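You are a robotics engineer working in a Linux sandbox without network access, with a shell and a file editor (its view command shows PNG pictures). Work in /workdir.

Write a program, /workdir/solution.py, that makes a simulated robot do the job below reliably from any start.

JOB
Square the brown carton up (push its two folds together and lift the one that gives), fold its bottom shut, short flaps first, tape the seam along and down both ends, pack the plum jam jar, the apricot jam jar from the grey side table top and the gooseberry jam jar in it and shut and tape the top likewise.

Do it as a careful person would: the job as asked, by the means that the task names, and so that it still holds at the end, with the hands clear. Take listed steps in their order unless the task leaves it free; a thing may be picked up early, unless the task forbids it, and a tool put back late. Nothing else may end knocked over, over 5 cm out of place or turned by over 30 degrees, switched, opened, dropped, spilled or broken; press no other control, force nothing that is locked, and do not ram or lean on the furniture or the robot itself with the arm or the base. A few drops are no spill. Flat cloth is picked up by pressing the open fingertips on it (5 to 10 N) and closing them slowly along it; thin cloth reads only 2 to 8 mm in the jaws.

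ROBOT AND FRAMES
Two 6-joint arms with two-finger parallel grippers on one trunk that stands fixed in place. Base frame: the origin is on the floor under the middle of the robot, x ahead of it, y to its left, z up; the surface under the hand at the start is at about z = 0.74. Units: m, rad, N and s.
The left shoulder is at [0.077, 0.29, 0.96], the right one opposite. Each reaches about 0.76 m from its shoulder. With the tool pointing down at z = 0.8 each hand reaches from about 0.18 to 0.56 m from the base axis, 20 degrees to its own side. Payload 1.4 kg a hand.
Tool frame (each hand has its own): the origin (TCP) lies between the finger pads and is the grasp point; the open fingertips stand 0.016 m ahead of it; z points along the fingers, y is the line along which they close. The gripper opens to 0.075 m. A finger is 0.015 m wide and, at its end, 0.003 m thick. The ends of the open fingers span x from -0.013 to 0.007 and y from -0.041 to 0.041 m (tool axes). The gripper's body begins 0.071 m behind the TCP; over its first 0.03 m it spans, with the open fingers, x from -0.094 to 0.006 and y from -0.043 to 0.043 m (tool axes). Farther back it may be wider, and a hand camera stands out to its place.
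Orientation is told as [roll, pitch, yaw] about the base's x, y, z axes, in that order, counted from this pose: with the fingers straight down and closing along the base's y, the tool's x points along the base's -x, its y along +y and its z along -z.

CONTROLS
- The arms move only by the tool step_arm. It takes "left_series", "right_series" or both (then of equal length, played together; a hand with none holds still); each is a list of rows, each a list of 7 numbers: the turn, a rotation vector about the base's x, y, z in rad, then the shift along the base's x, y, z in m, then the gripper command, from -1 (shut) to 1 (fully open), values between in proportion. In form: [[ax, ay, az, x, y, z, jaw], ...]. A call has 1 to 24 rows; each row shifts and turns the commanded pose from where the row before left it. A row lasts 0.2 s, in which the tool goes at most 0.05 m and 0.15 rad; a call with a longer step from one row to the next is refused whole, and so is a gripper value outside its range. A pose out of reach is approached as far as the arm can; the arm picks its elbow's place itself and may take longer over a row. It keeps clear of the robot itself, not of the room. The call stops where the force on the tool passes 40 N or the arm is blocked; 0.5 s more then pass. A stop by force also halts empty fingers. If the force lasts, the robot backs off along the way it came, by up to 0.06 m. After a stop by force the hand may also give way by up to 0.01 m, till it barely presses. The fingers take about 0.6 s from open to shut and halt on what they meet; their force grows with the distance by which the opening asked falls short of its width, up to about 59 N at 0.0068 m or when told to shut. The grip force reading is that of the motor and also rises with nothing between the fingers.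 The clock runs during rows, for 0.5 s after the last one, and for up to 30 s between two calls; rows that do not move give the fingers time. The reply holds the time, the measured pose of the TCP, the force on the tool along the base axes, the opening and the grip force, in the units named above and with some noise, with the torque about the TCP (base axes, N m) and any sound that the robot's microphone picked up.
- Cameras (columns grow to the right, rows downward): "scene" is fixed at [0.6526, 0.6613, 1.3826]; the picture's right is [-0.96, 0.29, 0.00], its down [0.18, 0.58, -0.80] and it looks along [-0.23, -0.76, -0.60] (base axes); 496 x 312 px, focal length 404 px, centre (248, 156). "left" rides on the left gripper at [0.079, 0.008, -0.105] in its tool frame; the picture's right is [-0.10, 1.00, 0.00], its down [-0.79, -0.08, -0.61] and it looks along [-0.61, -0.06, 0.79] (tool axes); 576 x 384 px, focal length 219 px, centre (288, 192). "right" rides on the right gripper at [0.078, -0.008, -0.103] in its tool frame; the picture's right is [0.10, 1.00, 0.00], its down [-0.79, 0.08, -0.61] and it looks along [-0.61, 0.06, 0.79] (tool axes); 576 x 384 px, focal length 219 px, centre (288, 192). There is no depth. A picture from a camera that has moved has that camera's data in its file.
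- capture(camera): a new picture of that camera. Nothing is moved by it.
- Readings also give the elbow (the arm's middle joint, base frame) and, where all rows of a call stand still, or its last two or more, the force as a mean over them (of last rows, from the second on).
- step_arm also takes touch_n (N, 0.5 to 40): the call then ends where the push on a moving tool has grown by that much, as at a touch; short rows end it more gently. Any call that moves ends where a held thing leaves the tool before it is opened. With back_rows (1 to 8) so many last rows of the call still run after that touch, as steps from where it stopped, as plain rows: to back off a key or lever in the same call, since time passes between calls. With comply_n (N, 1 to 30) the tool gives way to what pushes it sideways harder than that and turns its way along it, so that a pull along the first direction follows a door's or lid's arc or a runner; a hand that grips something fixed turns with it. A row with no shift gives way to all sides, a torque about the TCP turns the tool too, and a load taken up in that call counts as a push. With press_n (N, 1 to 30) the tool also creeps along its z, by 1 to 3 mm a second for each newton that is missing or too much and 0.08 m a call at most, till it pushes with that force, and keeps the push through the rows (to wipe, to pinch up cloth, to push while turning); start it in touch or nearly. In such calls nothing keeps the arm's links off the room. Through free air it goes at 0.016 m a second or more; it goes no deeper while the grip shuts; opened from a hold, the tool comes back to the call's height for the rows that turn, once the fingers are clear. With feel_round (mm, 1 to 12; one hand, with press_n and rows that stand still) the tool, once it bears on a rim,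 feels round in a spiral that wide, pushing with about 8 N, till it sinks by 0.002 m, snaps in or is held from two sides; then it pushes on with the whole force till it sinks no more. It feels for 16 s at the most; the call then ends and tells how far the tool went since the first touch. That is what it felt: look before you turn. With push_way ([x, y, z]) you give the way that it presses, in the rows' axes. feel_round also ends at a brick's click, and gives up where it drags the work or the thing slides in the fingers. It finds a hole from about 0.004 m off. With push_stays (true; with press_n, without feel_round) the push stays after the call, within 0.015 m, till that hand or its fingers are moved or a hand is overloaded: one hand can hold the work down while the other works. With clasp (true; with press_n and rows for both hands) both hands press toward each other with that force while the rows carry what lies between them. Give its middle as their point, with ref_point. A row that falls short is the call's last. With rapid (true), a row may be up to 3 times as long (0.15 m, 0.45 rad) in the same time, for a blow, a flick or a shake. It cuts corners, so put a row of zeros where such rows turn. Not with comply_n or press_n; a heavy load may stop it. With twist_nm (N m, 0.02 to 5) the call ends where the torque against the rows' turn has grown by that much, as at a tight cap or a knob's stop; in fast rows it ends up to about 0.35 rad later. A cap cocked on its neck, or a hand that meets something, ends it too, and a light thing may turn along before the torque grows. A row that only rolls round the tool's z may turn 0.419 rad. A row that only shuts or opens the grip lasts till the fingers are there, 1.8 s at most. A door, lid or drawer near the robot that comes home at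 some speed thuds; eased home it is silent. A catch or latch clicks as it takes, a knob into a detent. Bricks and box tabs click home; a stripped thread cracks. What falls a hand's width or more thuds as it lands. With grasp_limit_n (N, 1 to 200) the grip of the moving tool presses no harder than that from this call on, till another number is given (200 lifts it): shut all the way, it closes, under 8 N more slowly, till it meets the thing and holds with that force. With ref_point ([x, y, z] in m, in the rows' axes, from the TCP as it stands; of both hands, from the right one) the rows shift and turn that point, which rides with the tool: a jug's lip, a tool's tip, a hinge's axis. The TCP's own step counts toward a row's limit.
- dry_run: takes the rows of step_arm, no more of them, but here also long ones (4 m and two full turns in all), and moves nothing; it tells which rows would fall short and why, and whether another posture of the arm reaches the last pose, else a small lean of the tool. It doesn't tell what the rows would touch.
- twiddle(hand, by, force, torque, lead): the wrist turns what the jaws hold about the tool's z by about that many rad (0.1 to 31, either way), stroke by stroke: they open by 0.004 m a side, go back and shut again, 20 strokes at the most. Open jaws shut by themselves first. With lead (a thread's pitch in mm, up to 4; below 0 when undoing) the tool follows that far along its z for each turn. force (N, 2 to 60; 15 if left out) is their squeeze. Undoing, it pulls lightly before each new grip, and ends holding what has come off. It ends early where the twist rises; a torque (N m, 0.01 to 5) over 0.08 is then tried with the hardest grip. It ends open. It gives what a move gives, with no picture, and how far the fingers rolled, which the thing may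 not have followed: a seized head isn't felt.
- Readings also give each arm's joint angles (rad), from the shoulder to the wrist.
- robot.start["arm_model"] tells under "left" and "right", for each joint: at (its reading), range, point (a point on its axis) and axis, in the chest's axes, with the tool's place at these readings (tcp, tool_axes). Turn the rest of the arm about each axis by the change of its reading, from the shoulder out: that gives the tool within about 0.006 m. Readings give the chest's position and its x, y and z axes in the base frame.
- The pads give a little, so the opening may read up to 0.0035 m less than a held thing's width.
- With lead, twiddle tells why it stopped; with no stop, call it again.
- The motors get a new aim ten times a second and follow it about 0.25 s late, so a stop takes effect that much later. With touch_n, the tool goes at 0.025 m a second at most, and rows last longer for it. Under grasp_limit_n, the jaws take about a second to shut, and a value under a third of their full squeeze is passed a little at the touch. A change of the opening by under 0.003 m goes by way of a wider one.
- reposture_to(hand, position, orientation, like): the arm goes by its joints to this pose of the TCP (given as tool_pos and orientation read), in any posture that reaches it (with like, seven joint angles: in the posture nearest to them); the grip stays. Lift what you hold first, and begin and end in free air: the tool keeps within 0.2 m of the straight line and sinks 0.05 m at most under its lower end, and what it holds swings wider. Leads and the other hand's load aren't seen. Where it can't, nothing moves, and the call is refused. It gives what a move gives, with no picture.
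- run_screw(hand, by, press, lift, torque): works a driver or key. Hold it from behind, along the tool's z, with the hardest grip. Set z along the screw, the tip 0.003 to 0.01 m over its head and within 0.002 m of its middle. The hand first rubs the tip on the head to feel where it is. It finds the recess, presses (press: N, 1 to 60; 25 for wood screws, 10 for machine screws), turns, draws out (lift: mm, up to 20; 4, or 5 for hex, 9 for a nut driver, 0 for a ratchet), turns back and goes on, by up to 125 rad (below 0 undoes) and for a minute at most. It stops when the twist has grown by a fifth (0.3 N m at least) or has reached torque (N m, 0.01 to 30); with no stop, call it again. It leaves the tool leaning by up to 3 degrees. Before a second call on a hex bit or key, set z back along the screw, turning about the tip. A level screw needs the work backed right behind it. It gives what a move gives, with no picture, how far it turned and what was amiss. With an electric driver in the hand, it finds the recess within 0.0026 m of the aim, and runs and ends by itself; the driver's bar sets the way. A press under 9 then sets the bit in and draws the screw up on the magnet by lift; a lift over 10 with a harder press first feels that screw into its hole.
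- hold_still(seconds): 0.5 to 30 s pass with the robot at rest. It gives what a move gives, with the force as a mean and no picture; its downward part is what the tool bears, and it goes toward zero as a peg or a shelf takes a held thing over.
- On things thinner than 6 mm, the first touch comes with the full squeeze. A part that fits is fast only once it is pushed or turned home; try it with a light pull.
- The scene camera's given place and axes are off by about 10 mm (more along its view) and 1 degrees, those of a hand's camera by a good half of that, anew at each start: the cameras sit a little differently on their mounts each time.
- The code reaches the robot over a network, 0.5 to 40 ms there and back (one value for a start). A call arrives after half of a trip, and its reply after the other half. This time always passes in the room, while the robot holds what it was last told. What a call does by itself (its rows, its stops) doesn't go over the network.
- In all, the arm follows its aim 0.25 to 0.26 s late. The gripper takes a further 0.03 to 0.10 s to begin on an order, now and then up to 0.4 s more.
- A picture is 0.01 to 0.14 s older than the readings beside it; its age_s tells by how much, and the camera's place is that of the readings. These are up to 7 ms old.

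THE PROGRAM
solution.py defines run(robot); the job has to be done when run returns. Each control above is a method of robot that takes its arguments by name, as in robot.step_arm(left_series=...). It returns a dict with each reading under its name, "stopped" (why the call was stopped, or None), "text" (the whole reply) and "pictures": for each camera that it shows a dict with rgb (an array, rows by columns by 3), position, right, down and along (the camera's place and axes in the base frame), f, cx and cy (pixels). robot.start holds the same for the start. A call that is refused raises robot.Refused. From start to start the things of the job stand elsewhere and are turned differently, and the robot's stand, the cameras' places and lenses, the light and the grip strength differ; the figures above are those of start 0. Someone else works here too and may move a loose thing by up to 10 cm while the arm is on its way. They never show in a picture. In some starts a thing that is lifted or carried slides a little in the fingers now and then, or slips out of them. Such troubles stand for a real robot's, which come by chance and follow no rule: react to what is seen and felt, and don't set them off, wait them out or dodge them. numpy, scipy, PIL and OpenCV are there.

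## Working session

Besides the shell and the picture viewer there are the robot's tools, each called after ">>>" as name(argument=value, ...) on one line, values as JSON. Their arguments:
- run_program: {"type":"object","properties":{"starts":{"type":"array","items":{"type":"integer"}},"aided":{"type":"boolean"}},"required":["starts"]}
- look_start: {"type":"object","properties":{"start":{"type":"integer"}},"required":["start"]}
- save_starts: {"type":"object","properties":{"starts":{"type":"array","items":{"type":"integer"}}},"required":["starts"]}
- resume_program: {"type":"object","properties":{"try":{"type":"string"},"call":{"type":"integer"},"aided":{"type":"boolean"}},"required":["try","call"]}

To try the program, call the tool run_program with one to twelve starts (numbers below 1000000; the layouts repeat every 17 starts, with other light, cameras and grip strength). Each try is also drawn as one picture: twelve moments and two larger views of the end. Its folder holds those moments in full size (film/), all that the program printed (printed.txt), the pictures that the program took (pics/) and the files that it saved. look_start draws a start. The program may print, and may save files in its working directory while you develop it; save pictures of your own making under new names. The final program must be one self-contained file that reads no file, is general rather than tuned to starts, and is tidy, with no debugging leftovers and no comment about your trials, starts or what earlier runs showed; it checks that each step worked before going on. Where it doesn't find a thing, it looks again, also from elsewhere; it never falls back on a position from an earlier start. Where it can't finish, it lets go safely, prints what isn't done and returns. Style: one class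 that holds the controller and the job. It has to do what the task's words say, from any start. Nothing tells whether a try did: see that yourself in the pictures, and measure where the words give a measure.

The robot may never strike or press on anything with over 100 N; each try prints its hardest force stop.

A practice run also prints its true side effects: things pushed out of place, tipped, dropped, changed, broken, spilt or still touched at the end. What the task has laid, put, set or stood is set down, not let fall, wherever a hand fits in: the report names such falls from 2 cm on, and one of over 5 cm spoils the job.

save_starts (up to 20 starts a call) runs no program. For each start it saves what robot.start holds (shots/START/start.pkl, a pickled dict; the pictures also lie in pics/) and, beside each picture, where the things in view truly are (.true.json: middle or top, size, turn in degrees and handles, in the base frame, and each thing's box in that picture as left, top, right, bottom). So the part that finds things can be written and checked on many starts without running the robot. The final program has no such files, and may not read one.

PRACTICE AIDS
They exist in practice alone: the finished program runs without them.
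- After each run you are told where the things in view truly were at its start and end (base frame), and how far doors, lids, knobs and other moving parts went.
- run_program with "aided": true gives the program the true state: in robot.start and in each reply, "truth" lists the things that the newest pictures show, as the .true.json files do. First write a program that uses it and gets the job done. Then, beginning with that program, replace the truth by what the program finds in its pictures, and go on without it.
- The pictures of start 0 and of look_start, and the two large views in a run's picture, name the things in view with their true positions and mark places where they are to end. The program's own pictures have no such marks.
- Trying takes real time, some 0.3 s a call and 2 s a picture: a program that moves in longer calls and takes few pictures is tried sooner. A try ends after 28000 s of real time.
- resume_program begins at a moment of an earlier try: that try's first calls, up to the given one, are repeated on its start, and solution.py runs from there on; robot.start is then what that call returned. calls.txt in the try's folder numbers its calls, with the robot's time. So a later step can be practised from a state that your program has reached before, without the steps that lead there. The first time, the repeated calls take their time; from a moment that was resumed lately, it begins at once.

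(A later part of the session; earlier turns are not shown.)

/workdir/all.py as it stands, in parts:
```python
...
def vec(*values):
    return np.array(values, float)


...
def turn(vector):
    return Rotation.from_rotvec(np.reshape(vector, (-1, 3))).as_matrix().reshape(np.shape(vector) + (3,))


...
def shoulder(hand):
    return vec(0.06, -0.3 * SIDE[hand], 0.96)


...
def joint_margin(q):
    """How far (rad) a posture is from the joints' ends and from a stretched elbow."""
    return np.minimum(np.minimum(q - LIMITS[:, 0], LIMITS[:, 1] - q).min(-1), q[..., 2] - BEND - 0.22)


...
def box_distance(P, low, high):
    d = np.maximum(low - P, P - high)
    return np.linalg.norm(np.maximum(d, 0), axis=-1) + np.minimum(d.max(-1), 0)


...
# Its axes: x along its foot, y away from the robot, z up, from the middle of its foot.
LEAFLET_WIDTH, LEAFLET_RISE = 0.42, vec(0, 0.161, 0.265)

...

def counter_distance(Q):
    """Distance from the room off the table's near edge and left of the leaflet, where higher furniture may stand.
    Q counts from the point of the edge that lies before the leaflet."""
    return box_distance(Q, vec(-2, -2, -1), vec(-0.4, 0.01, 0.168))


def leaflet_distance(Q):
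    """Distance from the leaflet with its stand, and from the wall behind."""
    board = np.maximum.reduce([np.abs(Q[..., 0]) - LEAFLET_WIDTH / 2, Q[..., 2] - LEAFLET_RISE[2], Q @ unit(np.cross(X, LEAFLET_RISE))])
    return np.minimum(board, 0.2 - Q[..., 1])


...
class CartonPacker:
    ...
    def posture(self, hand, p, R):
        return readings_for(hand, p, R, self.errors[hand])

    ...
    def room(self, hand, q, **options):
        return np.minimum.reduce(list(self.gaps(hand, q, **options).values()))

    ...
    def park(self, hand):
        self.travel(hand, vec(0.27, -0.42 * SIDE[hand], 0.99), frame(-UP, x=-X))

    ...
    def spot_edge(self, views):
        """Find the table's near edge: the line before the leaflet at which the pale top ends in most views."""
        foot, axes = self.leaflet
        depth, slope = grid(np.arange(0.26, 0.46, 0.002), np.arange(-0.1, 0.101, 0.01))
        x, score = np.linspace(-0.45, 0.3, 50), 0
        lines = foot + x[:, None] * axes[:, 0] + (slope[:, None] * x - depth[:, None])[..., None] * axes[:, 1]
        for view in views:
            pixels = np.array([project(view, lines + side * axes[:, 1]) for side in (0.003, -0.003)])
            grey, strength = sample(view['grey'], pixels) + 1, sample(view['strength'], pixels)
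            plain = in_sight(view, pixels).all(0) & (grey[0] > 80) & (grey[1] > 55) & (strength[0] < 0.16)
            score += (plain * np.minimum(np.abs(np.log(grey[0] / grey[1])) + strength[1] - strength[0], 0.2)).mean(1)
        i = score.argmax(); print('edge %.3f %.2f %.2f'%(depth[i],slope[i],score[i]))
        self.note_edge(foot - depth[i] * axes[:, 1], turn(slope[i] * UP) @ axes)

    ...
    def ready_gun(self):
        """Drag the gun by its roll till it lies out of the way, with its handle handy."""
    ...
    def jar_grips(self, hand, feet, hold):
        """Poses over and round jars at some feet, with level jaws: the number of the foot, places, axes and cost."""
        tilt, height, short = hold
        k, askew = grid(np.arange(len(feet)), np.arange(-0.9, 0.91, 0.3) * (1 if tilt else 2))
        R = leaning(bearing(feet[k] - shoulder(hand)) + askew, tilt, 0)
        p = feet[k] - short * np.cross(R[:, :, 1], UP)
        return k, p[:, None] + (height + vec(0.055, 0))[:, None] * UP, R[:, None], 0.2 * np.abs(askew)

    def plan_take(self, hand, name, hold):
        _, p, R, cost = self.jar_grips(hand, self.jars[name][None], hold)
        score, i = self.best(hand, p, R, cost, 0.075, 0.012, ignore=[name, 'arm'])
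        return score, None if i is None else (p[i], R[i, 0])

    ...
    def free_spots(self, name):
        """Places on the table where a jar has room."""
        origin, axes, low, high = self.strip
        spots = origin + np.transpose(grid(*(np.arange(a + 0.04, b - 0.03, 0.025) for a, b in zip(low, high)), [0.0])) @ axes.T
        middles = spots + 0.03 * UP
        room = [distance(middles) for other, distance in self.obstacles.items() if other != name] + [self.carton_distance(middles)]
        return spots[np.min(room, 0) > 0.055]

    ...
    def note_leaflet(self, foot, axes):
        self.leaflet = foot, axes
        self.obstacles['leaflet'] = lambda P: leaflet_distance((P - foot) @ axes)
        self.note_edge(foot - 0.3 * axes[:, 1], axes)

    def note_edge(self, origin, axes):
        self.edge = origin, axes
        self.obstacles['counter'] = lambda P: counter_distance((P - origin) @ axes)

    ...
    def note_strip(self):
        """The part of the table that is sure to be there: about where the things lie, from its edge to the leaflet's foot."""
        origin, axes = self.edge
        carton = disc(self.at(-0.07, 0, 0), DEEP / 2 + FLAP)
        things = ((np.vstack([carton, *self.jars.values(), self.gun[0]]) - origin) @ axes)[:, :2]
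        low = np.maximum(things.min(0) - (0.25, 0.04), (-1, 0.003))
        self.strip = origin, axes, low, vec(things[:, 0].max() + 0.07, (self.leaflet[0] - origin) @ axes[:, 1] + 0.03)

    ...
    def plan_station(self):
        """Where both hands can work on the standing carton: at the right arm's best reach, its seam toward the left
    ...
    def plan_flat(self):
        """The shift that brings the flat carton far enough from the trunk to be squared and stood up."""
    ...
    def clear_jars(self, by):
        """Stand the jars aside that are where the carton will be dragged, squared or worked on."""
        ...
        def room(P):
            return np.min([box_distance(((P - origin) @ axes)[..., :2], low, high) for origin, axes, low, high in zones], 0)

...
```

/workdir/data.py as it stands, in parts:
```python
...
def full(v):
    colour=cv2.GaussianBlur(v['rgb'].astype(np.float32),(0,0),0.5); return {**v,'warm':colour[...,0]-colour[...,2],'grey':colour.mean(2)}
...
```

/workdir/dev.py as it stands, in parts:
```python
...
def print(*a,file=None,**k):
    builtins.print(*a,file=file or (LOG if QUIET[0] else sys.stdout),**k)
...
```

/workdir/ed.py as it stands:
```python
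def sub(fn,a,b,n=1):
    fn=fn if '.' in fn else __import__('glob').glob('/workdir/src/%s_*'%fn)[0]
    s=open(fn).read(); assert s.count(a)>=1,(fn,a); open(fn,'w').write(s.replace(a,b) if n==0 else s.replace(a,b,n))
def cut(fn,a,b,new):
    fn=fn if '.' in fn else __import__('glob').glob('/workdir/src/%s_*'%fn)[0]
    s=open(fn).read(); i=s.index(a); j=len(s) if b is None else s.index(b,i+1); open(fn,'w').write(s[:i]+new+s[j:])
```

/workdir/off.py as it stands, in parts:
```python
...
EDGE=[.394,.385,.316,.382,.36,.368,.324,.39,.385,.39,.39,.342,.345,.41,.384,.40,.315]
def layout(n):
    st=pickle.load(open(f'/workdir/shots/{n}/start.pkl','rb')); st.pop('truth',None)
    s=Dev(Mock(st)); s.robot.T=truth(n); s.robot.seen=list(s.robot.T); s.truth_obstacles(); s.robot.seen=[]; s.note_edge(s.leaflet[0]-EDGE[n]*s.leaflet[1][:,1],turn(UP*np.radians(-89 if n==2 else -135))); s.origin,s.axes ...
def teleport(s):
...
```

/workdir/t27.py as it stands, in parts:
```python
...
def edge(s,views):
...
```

View /workdir/v/m.png

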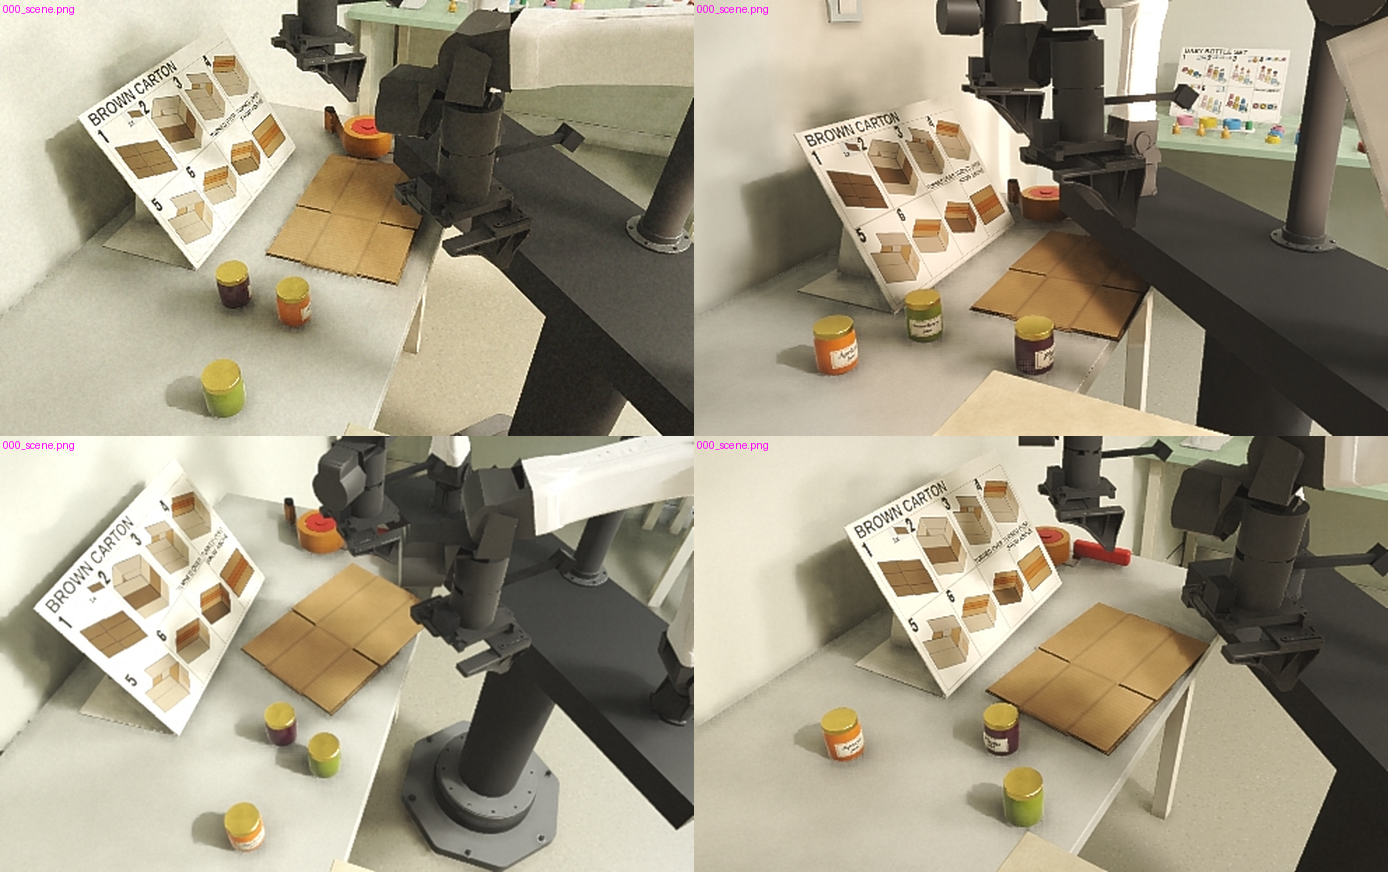

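```bash
cd /workdir; cat t8.py ed.py dev.py; python3 - <<'E'
from off import *
for n,c in ((0,-.48),(3,-.465),(4,-.44),(5,-.46),(6,-.46),(10,-.465),(11,-.415),(16,-.48)):
    s=layout(n); o,A=s.edge
    sys.stdout.write('%d corner %s  jars %s\n'%(n,np.round(o+A@vec(c,0,0),2),[np.round((j-o)@A,2)[:2].tolist() for j in s.jars.values()]))
E
```

```text
import os; os.environ['OMP_NUM_THREADS']=os.environ['OPENBLAS_NUM_THREADS']='1'
from off import *
import io,contextlib,traceback
from multiprocessing import Pool
def w(n):
    s=layout(n); b=io.StringIO(); t=time.time(); s.ck=lambda k:print('CK',k)
    with contextlib.redirect_stdout(b):
        try: s.park('left'); s.park('right'); s.work(); r='done'
        except Exception as e: r='FAIL '+repr(e)+' '+' '.join(x.name for x in traceback.extract_tb(sys.exc_info()[2])[1:])
    open('/tmp/mock%d.txt'%n,'w').write(b.getvalue()); L=b.getvalue().split('\n')
    return '== %d %s cpu %.0f robot %.0f\n'%(n,r,time.time()-t,s.reply['t'])+('\n'.join('   '+l[:220] for l in L if l.startswith(('move','  no','   no','   best','!'))) if V else '')[:700]
V='-v' in sys.argv
if __name__=='__main__':
  with Pool(2) as P:
    for r in P.imap(w,[int(a) for a in sys.argv[1:] if a!='-v'] or range(17)): print(r.rstrip(),flush=True)
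def sub(fn,a,b,n=1):
    fn=fn if '.' in fn else __import__('glob').glob('/workdir/src/%s_*'%fn)[0]
    s=open(fn).read(); assert s.count(a)>=1,(fn,a); open(fn,'w').write(s.replace(a,b) if n==0 else s.replace(a,b,n))
def cut(fn,a,b,new):
    fn=fn if '.' in fn else __import__('glob').glob('/workdir/src/%s_*'%fn)[0]
    s=open(fn).read(); i=s.index(a); j=len(s) if b is None else s.index(b,i+1); open(fn,'w').write(s[:i]+new+s[j:])
import traceback,glob,pickle,os,sys,time,json
open('/workdir/all.py','w').write(''.join(open(_f).read() for _f in sorted(glob.glob('/workdir/src/*.py'))))
exec(compile(open('/workdir/all.py').read(),'/workdir/all.py','exec'))
LOG=open('log.txt','w',buffering=1)
np.set_printoptions(precision=4,suppress=True,linewidth=170)
import builtins
QUIET=[False]; SPY=[False]
def print(*a,file=None,**k):
    builtins.print(*a,file=file or (LOG if QUIET[0] else sys.stdout),**k)
def say(*a):
    builtins.print(*a); builtins.print(*a,file=LOG)
def f(v,d=0): return '('+','.join('%.*f'%(d,x+0.) for x in np.round(v,d))+')'
class Spy:
    def __init__(s,robot): s._r=robot; s.start=robot.start; s.Refused=robot.Refused; s.n=0; s.last=None; s.T={}; s.seen=[]; s.note(robot.start)
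    def note(s,r):
        if r.get('truth'): s.seen=[t['name'].replace('brown carton ','') for t in r['truth']]; s.T.update(zip(s.seen,r['truth']))
    def __getattr__(s,k):
        def call(**kw):
            r=getattr(s._r,k)(**kw); s.n+=1; s.last=k; s.note(r)
            for l in r['text'].split('\n'):
                if 'out of reach' in l or 'sound' in l or 'heard' in l: print('   [%d] %s'%(s.n,l[:200]))
            if r.get('stopped'): print('   [%d] STOP %s'%(s.n,r['stopped'][:160]))
            return r
        return call
class Dev(CartonPacker):
    def __init__(s,robot,run=None,call=None):
        spy=Spy(robot); t=robot.start['t']
        if t>0:
            for fn in sorted(glob.glob('/workdir/runs/*/ck_*_%.1f.pkl'%t if run is None else '/workdir/runs/%s*/ck_%d_*.pkl'%(run,call)),reverse=True):
                d,n,T,rp=pickle.load(open(fn,'rb'))
                if np.abs(np.array(rp['right_tool_pos']+rp['left_tool_pos'])-(list(robot.start['right_tool_pos'])+list(robot.start['left_tool_pos']))).max()<(0.0015 if run is None else 0.02): break
            else: raise RuntimeError('no checkpoint')
            s.jars={}; s.square=False; s.heard=set(); s.lens={h:dict(name=h,f=219.,centre=vec(288,192)) for h in HANDS}; s.__dict__.update(d); s.robot=spy; spy.n=n; spy.T={**T,**spy.T}; s.reply=robot.start; s.obstacles={}; s.rebuild()
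        else: super().__init__(spy)
    def send(s,goals):
        try: super().send(goals)
        except Unfinished:
            for h in goals: print('      gaps',h,{n:int(g*1000) for n,g in s.gaps(h,s.joints(h),other=s.joints(OTHER[h])).items() if g<0.05},f(s.joints(h),2))
            raise
    def choose(s,what,hand,p,R,cost,width=0.0,enough=0.02,**o):
        sc,i=s.best(hand,p,R,cost,width,enough,**o)
        if i is None:
            q=s.posture(hand,p,np.broadcast_to(R,p.shape+(3,))); m=joint_margin(q); ok=np.nonzero(m.min(1)>0.03)[0]
            print('  no choice',hand,'feasible per column',(m>0.03).sum(0),'all',len(ok),'of',len(m))
            if len(ok):
                ok=ok[::len(ok)//300+1]; g=s.gaps(hand,q[ok],width=width,**o); k=np.minimum.reduce(list(g.values())).min(1).argmax()
                print('   best room',{n:f(x[k]*1000) for n,x in g.items() if x[k].min()<0.005})
            else:
                k=m.min(1).argmax(); print('   best',f(m[k],2),f(q[k,m[k].argmin()],2))
            raise Unfinished(what+' is out of reach')
        return i
    def route(s,hand,goal,width,ignore=()):
        r=super().route(hand,goal,width,ignore)
        if r is None:
            for q in (s.aim[hand],goal): print('   no route',hand,f(true_pose(hand,q,s.errors[hand])[0],3),f(q,2),{n:int(g*1000) for n,g in s.gaps(hand,q,width,ignore).items() if g<0.04})
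        return r
    def rebuild(s):
        e=s.edge; s.note_leaflet(*s.leaflet); s.note_edge(*e); s.note_gun(*s.gun)
        for n,p in s.jars.items(): s.note_jar(n,p)
        for v in s.held.values():
            if v: v['obstacle']=s.obstacles.get(v['name']) if v['obstacle'] else None
        s.obstacles={k:v for k,v in s.obstacles.items() if k in getattr(s,'okeys',s.obstacles)}
    def ck(s,name):
        d={k:v for k,v in s.__dict__.items() if k not in ('robot','reply','obstacles','held')}
        d['held']={h:v and {**v,'obstacle':bool(v['obstacle'])} for h,v in s.held.items()}; d['okeys']=list(s.obstacles)
        if s.robot.last!='step_arm': s.stay(1)
        pickle.dump((d,s.robot.n,s.robot.T,{k:list(s.reply[k]) for k in ('right_tool_pos','left_tool_pos')}),open('ck_%d_%.1f.pkl'%(s.robot.n,s.reply['t']),'wb')); print('CK',name,'call',s.robot.n,'t %.0f cpu %.0f'%(s.reply['t'],time.process_time())); s.cks=getattr(s,'cks',[])+['%s:%d'%(name,s.robot.n)]
    def trouble(s,e):
        t='!%d %s @%s'%(s.robot.n,str(e)[:70],'<'.join(x.name for x in traceback.extract_tb(e.__traceback__)[:0:-1] if x.name not in ('<lambda>','send','play','go','persist'))); print(t); s.cks=getattr(s,'cks',[])+['\n'+t+'\n']
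        if s.robot.T: s.look('scene'); s.state()
    def spot_gun(s,views):
        ok=super().spot_gun(views); o='     gun %s %s'%(ok,f(np.array(s.sure),2))
        if 'red tape gun' in s.robot.seen and s.gun is not None:
            p,A=s.truth_gun(); o+=' err%s %.1f tilt %s'%(f((s.gun[0]-p)*1000),rotvec(s.gun[1]@A.T)[2]*57.3,s.robot.T['red tape gun']['tilt'])
        print('[%d]'%s.robot.n,o); return ok
    def spot_jar(s,name,views):
        s.sure=(0,0); ok=super().spot_jar(name,views); o='     jar %s %s %s'%(name,ok,f(np.array(s.sure),2)); t=s.robot.T.get(name+' jam jar')
        if t and name in s.jars: o+=' err%s tilt %s %s'%(f((s.jars[name]-s.cal(t['centre'])+0.031*UP)*1000),t.get('tilt'),'' if t['name'] in s.robot.seen else 'old')
        print('[%d]'%s.robot.n,o); return ok
    def spot_carton(s,views):
        was=s.middle(); ok=super().spot_carton(views)
        print('[%d]'%s.robot.n,'     carton',ok,'moved',f((s.middle()-was)*1000),'y',f(s.axes[:,1],2),'open %.1f'%np.degrees(s.opening),' '.join('%s%s:%d'%(k[0][0],k[1][0],np.degrees(x)) for k,x in s.flaps.items() if abs(x)>0.03)); s.compare(); return ok
    def compare(s):
        if sum(n.endswith(('flap','wall')) for n in s.robot.seen)<3: return
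        keep=s.origin,s.axes,s.opening,dict(s.flaps); s.truth_carton(); s.origin,s.axes,s.opening,s.flaps=keep
    def calibrate(s,views,**k):
        n=super().calibrate(views,**k)
        if 'inside' in s.robot.T:
            o,a=s.truth_flat(); s.gauge=(s.axes@a.T,s.origin-s.axes@a.T@o); print('gauge',f((s.origin-o)*1000,1),f(rotvec(s.axes@a.T)*1000))
        return n
    def spot_leaflet(s,views):
        ok=super().spot_leaflet(views); t=s.robot.T.get('carton leaflet')
        if t: M=turn(UP*np.radians(t['yaw'])); print('     leaflet err',f((s.leaflet[0]-s.cal(vec(*t['centre'][:2],.74)-0.0965*M[:,1]))@M*1000),'%.1f'%(rotvec(s.leaflet[1]@M.T)[2]*57.3))
        return ok
    def truth_obstacles(s):
        T=s.robot.T
        for n,t in T.items():
            if 'jar' in n and (n in s.robot.seen or n.split()[0] not in s.jars): s.note_jar(n.split()[0],s.cal(t['centre'])-0.031*UP)
        for n,p in s.jars.items(): s.note_jar(n,p)
        if not any(s.held.values()):
            if 'red tape gun' in s.robot.seen or ('red tape gun' in T and getattr(s,'gun',None) is None): s.note_gun(*s.truth_gun())
            elif getattr(s,'gun',None) is not None: s.note_gun(*s.gun)
        if 'carton leaflet' in T:
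            t=T['carton leaflet']; M=s.gauge[0]@turn(UP*np.radians(t['yaw'])); p=s.cal(vec(*t['centre'][:2],.74)); s.note_leaflet(p-0.0965*M[:,1],M)
    def look(s,name):
        v=super().look(name); st=[x.name for x in traceback.extract_stack()[-5:-1]]
        pickle.dump(dict(view={k:x for k,x in v.items() if k not in('warm','grey','hue','strength','evidence')},T=s.robot.T,seen=s.robot.seen,gauge=s.gauge,stack=st,
             state={k:getattr(s,k,None) for k in ('origin','axes','opening','flaps','gun','jars','errors','mount','aim','leaflet','jaw','square')},held={h:x and x['name'] for h,x in s.held.items()}),open('view_%04d.pkl'%s.robot.n,'wb'))
        return v
    def truth_flat(s):
        t=s.robot.T['inside']; u=heading(np.radians(t['yaw']+180)); v=np.cross(u,UP)
        return vec(*t['top'][:2],.74)+0.042*v,np.column_stack([u,v,UP])
    def loc(s,p): return (p-s.origin)@s.axes
    def show(s,*hands,pt=None):
        o='[%d]'%s.robot.n; pt0=pt
        for h in hands:
            pt=s.working_point(h) if pt0 is None else pt0
            p,R=s.pose(h); a,Ra=s.aimed(h)
            o+=' |%s tip%s e%s r%.0f F%s w%.1f'%(h[0],f(s.loc(p+R@pt)*1000,1),f((p+R@pt-a-Ra@pt)@s.axes*1000,1),np.linalg.norm(rotvec(R@Ra.T))*57.3,f(s.exerted(h,pt)@s.axes,1),s.width(h)*1000)
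        print(o)
    def state(s):
        if not s.robot.T or s.origin is None: return
        T=s.robot.T; o=' '.join('%s%s:%d'%(n[0],n.split()[1][0],T[n]['now']) for n in sorted(s.robot.seen) if 'now' in T[n] and abs(T[n]['now'])>1.5 and not n.startswith(('back wall','right wall')))
        t=T.get('brown carton',{}); print('    ',o,'| F',f((s.loc(s.cal(t.get('centre',(0,0,0))))-(0,0,0.002))*1000),t.get('yaw'),t.get('tilt'),'' if 'brown carton' in s.robot.seen else 'old')
    gauge=(np.eye(3),np.zeros(3))
    def cal(s,p): return s.gauge[0]@np.array(p,float)+s.gauge[1]
    def truth_carton(s):
        """Carton pose, opening and flaps from the newest true state."""
        T=s.robot.T; names=[n for n in s.robot.seen if n.endswith(('flap','wall')) or n=='brown carton']
        key=lambda n:'front' if n=='brown carton' else n.split()[0] if n.endswith('wall') else tuple(n.split()[:2])
        for n in names:
            if n.endswith('flap'): s.flaps[key(n)]=np.radians(T[n]['now'])
            if n.endswith('wall'): s.opening=np.radians(180-T[n]['now'] if 'back' in n else T[n]['now'])
        P=carton_panels(s.opening,s.flaps); a=[];b=[]
        for n in names:
            o,A,lo,hi=P[key(n)]; a.append(o+A@(lo+hi)/2); b.append(s.cal(T[n]['centre']))
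        a,b=np.array(a),np.array(b); U,S,V=np.linalg.svd((b-b.mean(0)).T@(a-a.mean(0))); M=U@np.diag([1,1,-np.linalg.det(U@V)])@V
        o=b.mean(0)-M@a.mean(0); print('     truth',len(a),'res %.1f'%(np.abs(a@M.T+o-b).max()*1000),'moved',f((o-s.origin)*1000),f(rotvec(M@s.axes.T)*57.3,1),'open %.1f'%np.degrees(s.opening),' '.join('%s%s:%d'%(k[0][0],k[1][0],np.degrees(x)) for k,x in s.flaps.items() if abs(x)>0.03))
        s.origin,s.axes=o,M
    def spy(s,cam='scene'):
        if SPY[0] and s.robot.T: s.look(cam); s.compare()
    def truth_gun(s):
        t=s.robot.T['red tape gun']; g=getattr(s,'gauge',(np.eye(3),0)); return g[0]@vec(*t['centre'])+g[1],g[0]@turn(UP*np.radians(t['yaw']))
    def gunstate(s):
        t=s.robot.T['red tape gun']; print('     gun',f(np.array(t['centre'])*1000),t['yaw'],t['tilt'],t.get('handles'),'' if 'red tape gun' in s.robot.seen else 'old')
    def give(s,h):
        return (solve_arm(h,*s.sent[h])-s.joints(h))
    def peek(s,h,target,want,dist=(0.16,0.26)):
        P,R,q=s.viewpoints(h,target,dist,count=30000,steep=-0.1)
        d=unit(P+R@s.mount[h][0]-target); i=(d@unit(want)).argmax(); print('peek from',f(d[i],2))
        s.travel(h,P[i],R[i]); return s.look(h)
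class Taper:
    def __init__(t,s,*a): t.s=s; t.top,t.way=a or s.seam(); t.B=np.column_stack([t.way,np.cross(UP,t.way),UP]); t.a=1.68
    def rep(t,tag):
        s=t.s; p,R=s.pose('right'); q=p+R@s.held['right']['point']-t.top; F=s.exerted('right'); pl,Rl=s.pose('left'); X=R@s.held['right']['axes'][:,0]@t.B
        print('[%d]'%s.robot.n,tag,'roller',f(q@t.B*1000,1),'a %.0f'%np.degrees(np.arctan2(-X[2],-X[0])),'F',f(F@t.B,1),'left',f((pl+Rl@TIP-t.top)@t.B*1000),f(s.exerted('left')@t.B,1))
    def to(t,x,z,F=None,step=0.005,a=None,rest=0):
        s=t.s; t.a=t.a if a is None else np.radians(a)
        s.go(right=[s.gun_pose(t.top+x*t.way+z*UP,t.way,t.a)],step=step,swing=0.05,pushes=None if F is None else {'right':F[0]*t.way+F[1]*UP},rest=rest); t.rep('%d %d'%(x*1000,z*1000))
0 corner [0.62 0.29 0.74]  jars [[-0.44, 0.13], [-0.28, 0.12], [-0.25, 0.27]]
3 corner [0.59 0.1  0.74]  jars [[-0.34, 0.25], [-0.31, 0.36], [-0.42, 0.23]]
4 corner [0.53 0.28 0.74]  jars [[-0.43, 0.24], [-0.24, 0.23], [-0.26, 0.14]]
5 corner [0.5  0.09 0.74]  jars [[-0.25, 0.27], [-0.25, 0.17], [-0.42, 0.19]]
6 corner [0.46 0.19 0.74]  jars [[-0.26, 0.07], [-0.36, 0.3], [-0.25, 0.24]]
10 corner [0.58 0.1  0.74]  jars [[-0.24, 0.31], [-0.35, 0.17], [-0.37, 0.32]]
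11 corner [0.63 0.29 0.74]  jars [[-0.18, 0.16], [-0.36, 0.15], [-0.21, 0.08]]
16 corner [0.59 0.1  0.74]  jars [[-0.27, 0.17], [-0.4, 0.35], [-0.36, 0.07]]
```

```bash
cd /workdir; cp -r src bak/src_0310; python3 - <<'E'
from ed import *
cut('b','def counter_distance','def leaflet_distance','''def counter_distance(Q):
    """Distance from the counter, which stands against the table's near edge. Q counts from where its face meets that edge."""
    return box_distance(Q, vec(-2, -2, -1), vec(0.008, 0, COUNTER - TABLE + 0.006))


''')
sub('b',"LEAFLET_WIDTH, LEAFLET_RISE =","COUNTER, LEAFLET_WIDTH, LEAFLET_RISE = 0.9,".replace(' = 0.9,',' =')) 
sub('b',"COUNTER, LEAFLET_WIDTH, LEAFLET_RISE = 0.42,","COUNTER, LEAFLET_WIDTH, LEAFLET_RISE = 0.9, 0.42,")
sub('h',"self.note_edge(foot - 0.3 * axes[:, 1], axes)","self.note_edge(foot + axes @ vec(-0.39, -0.3, 0), axes)")
sub('ca',"self.note_edge(foot - depth[i] * axes[:, 1], turn(slope[i] * UP) @ axes)","A = turn(slope[i] * UP) @ axes\n        self.note_edge(foot - depth[i] * axes[:, 1] - 0.39 * A[:, 0], A)")
sub('off.py',"s.note_edge(s.leaflet[0]-EDGE[n]*s.leaflet[1][:,1],turn(UP*np.radians(-89 if n==2 else -135)))","A=turn(UP*np.radians(-89 if n==2 else -135)); s.note_edge(s.leaflet[0]-EDGE[n]*s.leaflet[1][:,1]+A[:,0]*{0:-.48,3:-.465,4:-.44,5:-.46,6:-.46,10:-.465,11:-.415,16:-.48}.get(n,-.43),A)")
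E
time python3 t8.py -v 5 16 6 11
```

```text
== 5 done cpu 34 robot 964
   move plum right (0.9, 0.04, 0) (0.542,-0.253,0.740) (0.615,0.037,0.740) L (-0.50,-0.24,0.00)
   move gooseberry right (0.9, 0.04, 0) (0.606,-0.074,0.740) (0.686,-0.034,0.740) L (-0.50,-0.14,0.00)
   move apricot right (0.0, 0.045, 0) (0.470,-0.180,0.740) (0.049,-0.529,0.740) L (0.30,-0.25,0.00)
   move plum right (0.9, 0.04, 0) (0.615,0.037,0.740) (0.403,-0.352,0.740) L (-0.08,-0.12,0.00)
   move gooseberry right (0.9, 0.04, 0) (0.686,-0.034,0.740) (0.403,-0.352,0.740) L (-0.08,-0.12,0.00)
== 16 done cpu 37 robot 958
   move plum right (0.9, 0.04, 0) (0.561,-0.167,0.740) (0.677,-0.055,0.740) L (-0.42,-0.12,0.00)
   move gooseberry right (0.9, 0.04, 0) (0.557,-0.038,0.740) (0.606,0.015,0.740) L (-0.43,-0.22,0.00)
   move plum right (0.9, 0.04, 0) (0.677,-0.055,0.740) (0.394,-0.373,0.740) L (0.01,-0.12,0.00)
   move apricot right (1.15, 0.055, 0.005) (0.782,-0.210,0.740) (0.394,-0.373,0.740) L (0.01,-0.12,0.00)
   move gooseberry right (0.7, 0.04, 0) (0.606,0.015,0.740) (0.359,-0.338,0.740) L (0.00,-0.17,0.00)
== 6 done cpu 43 robot 997
   move apricot left (0.9, 0.04, 0) (0.605,-0.090,0.740) (0.678,0.063,0.740) L (-0.51,-0.06,0.00)
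   move gooseberry left (0.7, 0.04, 0) (0.486,-0.129,0.740) (0.608,0.134,0.740) L (-0.52,-0.16,0.00)
   move plum left (0.4, 0.043, 0) (0.366,-0.002,0.740) (0.590,0.222,0.740) L (-0.57,-0.24,0.00)
   move plum left (0.7, 0.04, 0) (0.590,0.222,0.740) (0.342,-0.238,0.740) L (-0.06,-0.10,0.00)
   move apricot left (0.9, 0.04, 0) (0.678,0.063,0.740) (0.342,-0.238,0.740) L (-0.06,-0.10,0.00)
   move gooseberry left (0.7, 0.04, 0) (0.608,0.134,0.740) (0.342,-0.238,0.740) L (-0.06,-0.10,0.00)
== 11 FAIL Unfinished('the jars could not be cleared away') work persist square_up place_flat clear_jars cpu 8 robot 140
   move apricot left (1.05, 0.045, 0.002) (0.694,0.144,0.740) (0.770,0.224,0.740) L (-0.45,-0.17,0.00)
   move plum right (0.7, 0.04, 0) (0.580,0.004,0.740) (0.398,-0.359,0.740) L (0.23,-0.06,0.00)
   !37 the jars could not be cleared away @clear_jars<place_flat<square_up
   !43 the jars could not be cleared away @clear_jars<place_flat<square_up
   !49 the jars could not be cleared away @clear_jars<place_flat<square_up
   !55 the jars could not be cleared away @clear_jars<place_flat<square_up
   !61 the jars could not be cleared away @clear_jars<place_flat<square_up
real	1m17.678s
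user	1m56.683s
sys	0m5.120s
```

```bash
cd /workdir; cat > t29.py <<'E'
import os; os.environ['OMP_NUM_THREADS']=os.environ['OPENBLAS_NUM_THREADS']='1'
from off import *
n=int(sys.argv[1]); s=layout(n); s.park('left'); s.park('right'); s.note_strip(); s.plan_station(); s.ready_gun()
by=s.plan_flat(); print('by',by,'origin',s.origin,'gun',s.gun[0])
try: s.clear_jars(by)
except Unfinished as e: print(e)
im=np.full((800,900,3),255,np.uint8); T=lambda p:(int(450-(p[1]+0.1)*700),int(750-p[0]*800*700/800))
def poly(P,c): cv2.polylines(im,[np.int32([T(p) for p in P])],True,c,1)
o,A,lo,hi=s.strip; poly([o+A@vec(x,y,0) for x,y in ((lo[0],lo[1]),(hi[0],lo[1]),(hi[0],hi[1]),(lo[0],hi[1]))],(0,0,0))
poly([o+A@vec(x,y,0) for x,y in ((0,0),(0,-.4),(-.4,-.4),(-.4,0))],(0,0,255))
zones = [(s.origin, s.axes, vec(-0.24, -0.118), vec(0.1, 0.118)),(s.origin + by, s.axes, vec(-0.32, -0.14), vec(0.17, 0.14)),(s.station[0], turn(s.station[1] * UP), vec(-0.25, -0.19), vec(0.25, 0.15))]
for o,A,lo,hi in zones: poly([o+A@vec(x,y,0) for x,y in ((lo[0],lo[1]),(hi[0],lo[1]),(hi[0],hi[1]),(lo[0],hi[1]))],(200,120,0))
o,A=s.leaflet; poly([o+A@vec(x,y,0) for x,y in ((-.21,0),(.21,0),(.21,.16),(-.21,.16))],(120,120,120))
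for k,p in s.jars.items(): cv2.circle(im,T(p),18,(0,160,0),2); cv2.putText(im,k[0],T(p),0,0.6,(0,0,0))
for h in HANDS: cv2.circle(im,T(shoulder(h)),6,(0,0,0),-1)
for b in GUN_BALLS: cv2.circle(im,T(s.gun[0]+s.gun[1]@b[:3]),int(b[3]*700),(0,0,200),1)
name=sys.argv[2]; spots=s.free_spots(name)
for p in spots: cv2.circle(im,T(p),2,(150,150,150),-1)
for hand,hold in product(HANDS,HOLDS):
    take=s.plan_take(hand,name,hold)[1]; k,p,R,cost=s.jar_grips(hand,spots,hold)
    q=s.posture(hand,p,np.broadcast_to(R,p.shape+(3,))); ok=(joint_margin(q).min(1)>0.03); ok[ok]=s.room(hand,q[ok],width=0.075,ignore=[name,'arm']).min(1)>-0.003
    print(hand,hold,take is not None,len(set(k[ok])))
    if take is not None:
        for i in set(k[ok]): cv2.circle(im,T(spots[i]),4 if hand=='left' else 7,(255,0,0) if hand=='left' else (0,120,255),1)
cv2.imwrite('v/m.png',im)
E
python3 t29.py 11 gooseberry
```

```text
   [1] heard: rip
   [2] heard: rip
station 29.000000000000004 (0.427,-0.096,0.740) inside 0.025 room 0.054
   [3] heard: rip
drag gun right (0.000,0.000,0.000) 1.20 score 1.60
   [4] heard: rip
   [5] heard: rip
   [6] heard: rip
   [7] heard: rip
   [8] heard: rip
   [9] heard: rip
   [10] heard: rip
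   [11] heard: rip
   [12] heard: rip
   [13] heard: rip
   [14] heard: rip
   [15] heard: rip
by [0.17 0.17 0.  ] origin [ 0.4437 -0.1389  0.74  ] gun [ 0.2575 -0.4753  0.769 ]
move apricot left (1.05, 0.045, 0.002) (0.694,0.144,0.740) (0.770,0.224,0.740) L (-0.45,-0.17,0.00)
   [16] heard: rip
   [17] heard: rip
   [18] heard: rip
   [19] heard: rip
   [20] heard: rip
   [21] heard: rip
   [22] heard: rip
   [23] heard: rip
   [24] heard: rip
   [25] heard: rip
   [26] heard: rip
move plum right (0.7, 0.04, 0) (0.580,0.004,0.740) (0.398,-0.359,0.740) L (0.23,-0.06,0.00)
   [27] heard: rip
   [28] heard: rip
   [29] heard: rip
   [30] heard: rip
   [31] heard: rip
   [32] heard: rip
   [33] heard: rip
   [34] heard: rip
   [35] heard: rip
   [36] heard: rip
   [37] heard: rip
the jars could not be cleared away
left (0.0, 0.045, 0) True 10
left (0.4, 0.043, 0) True 25
left (0.7, 0.04, 0) True 61
left (0.9, 0.04, 0) True 82
left (1.05, 0.045, 0.002) True 94
left (1.15, 0.055, 0.005) True 100
left (1.15, 0.055, 0.012) True 102
left (1.15, 0.055, 0.019) True 103
right (0.0, 0.045, 0) False 1
right (0.4, 0.043, 0) False 4
right (0.7, 0.04, 0) True 34
right (0.9, 0.04, 0) True 53
right (1.05, 0.045, 0.002) True 64
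right (1.15, 0.055, 0.005) True 73
right (1.15, 0.055, 0.012) True 75
right (1.15, 0.055, 0.019) True 79
```

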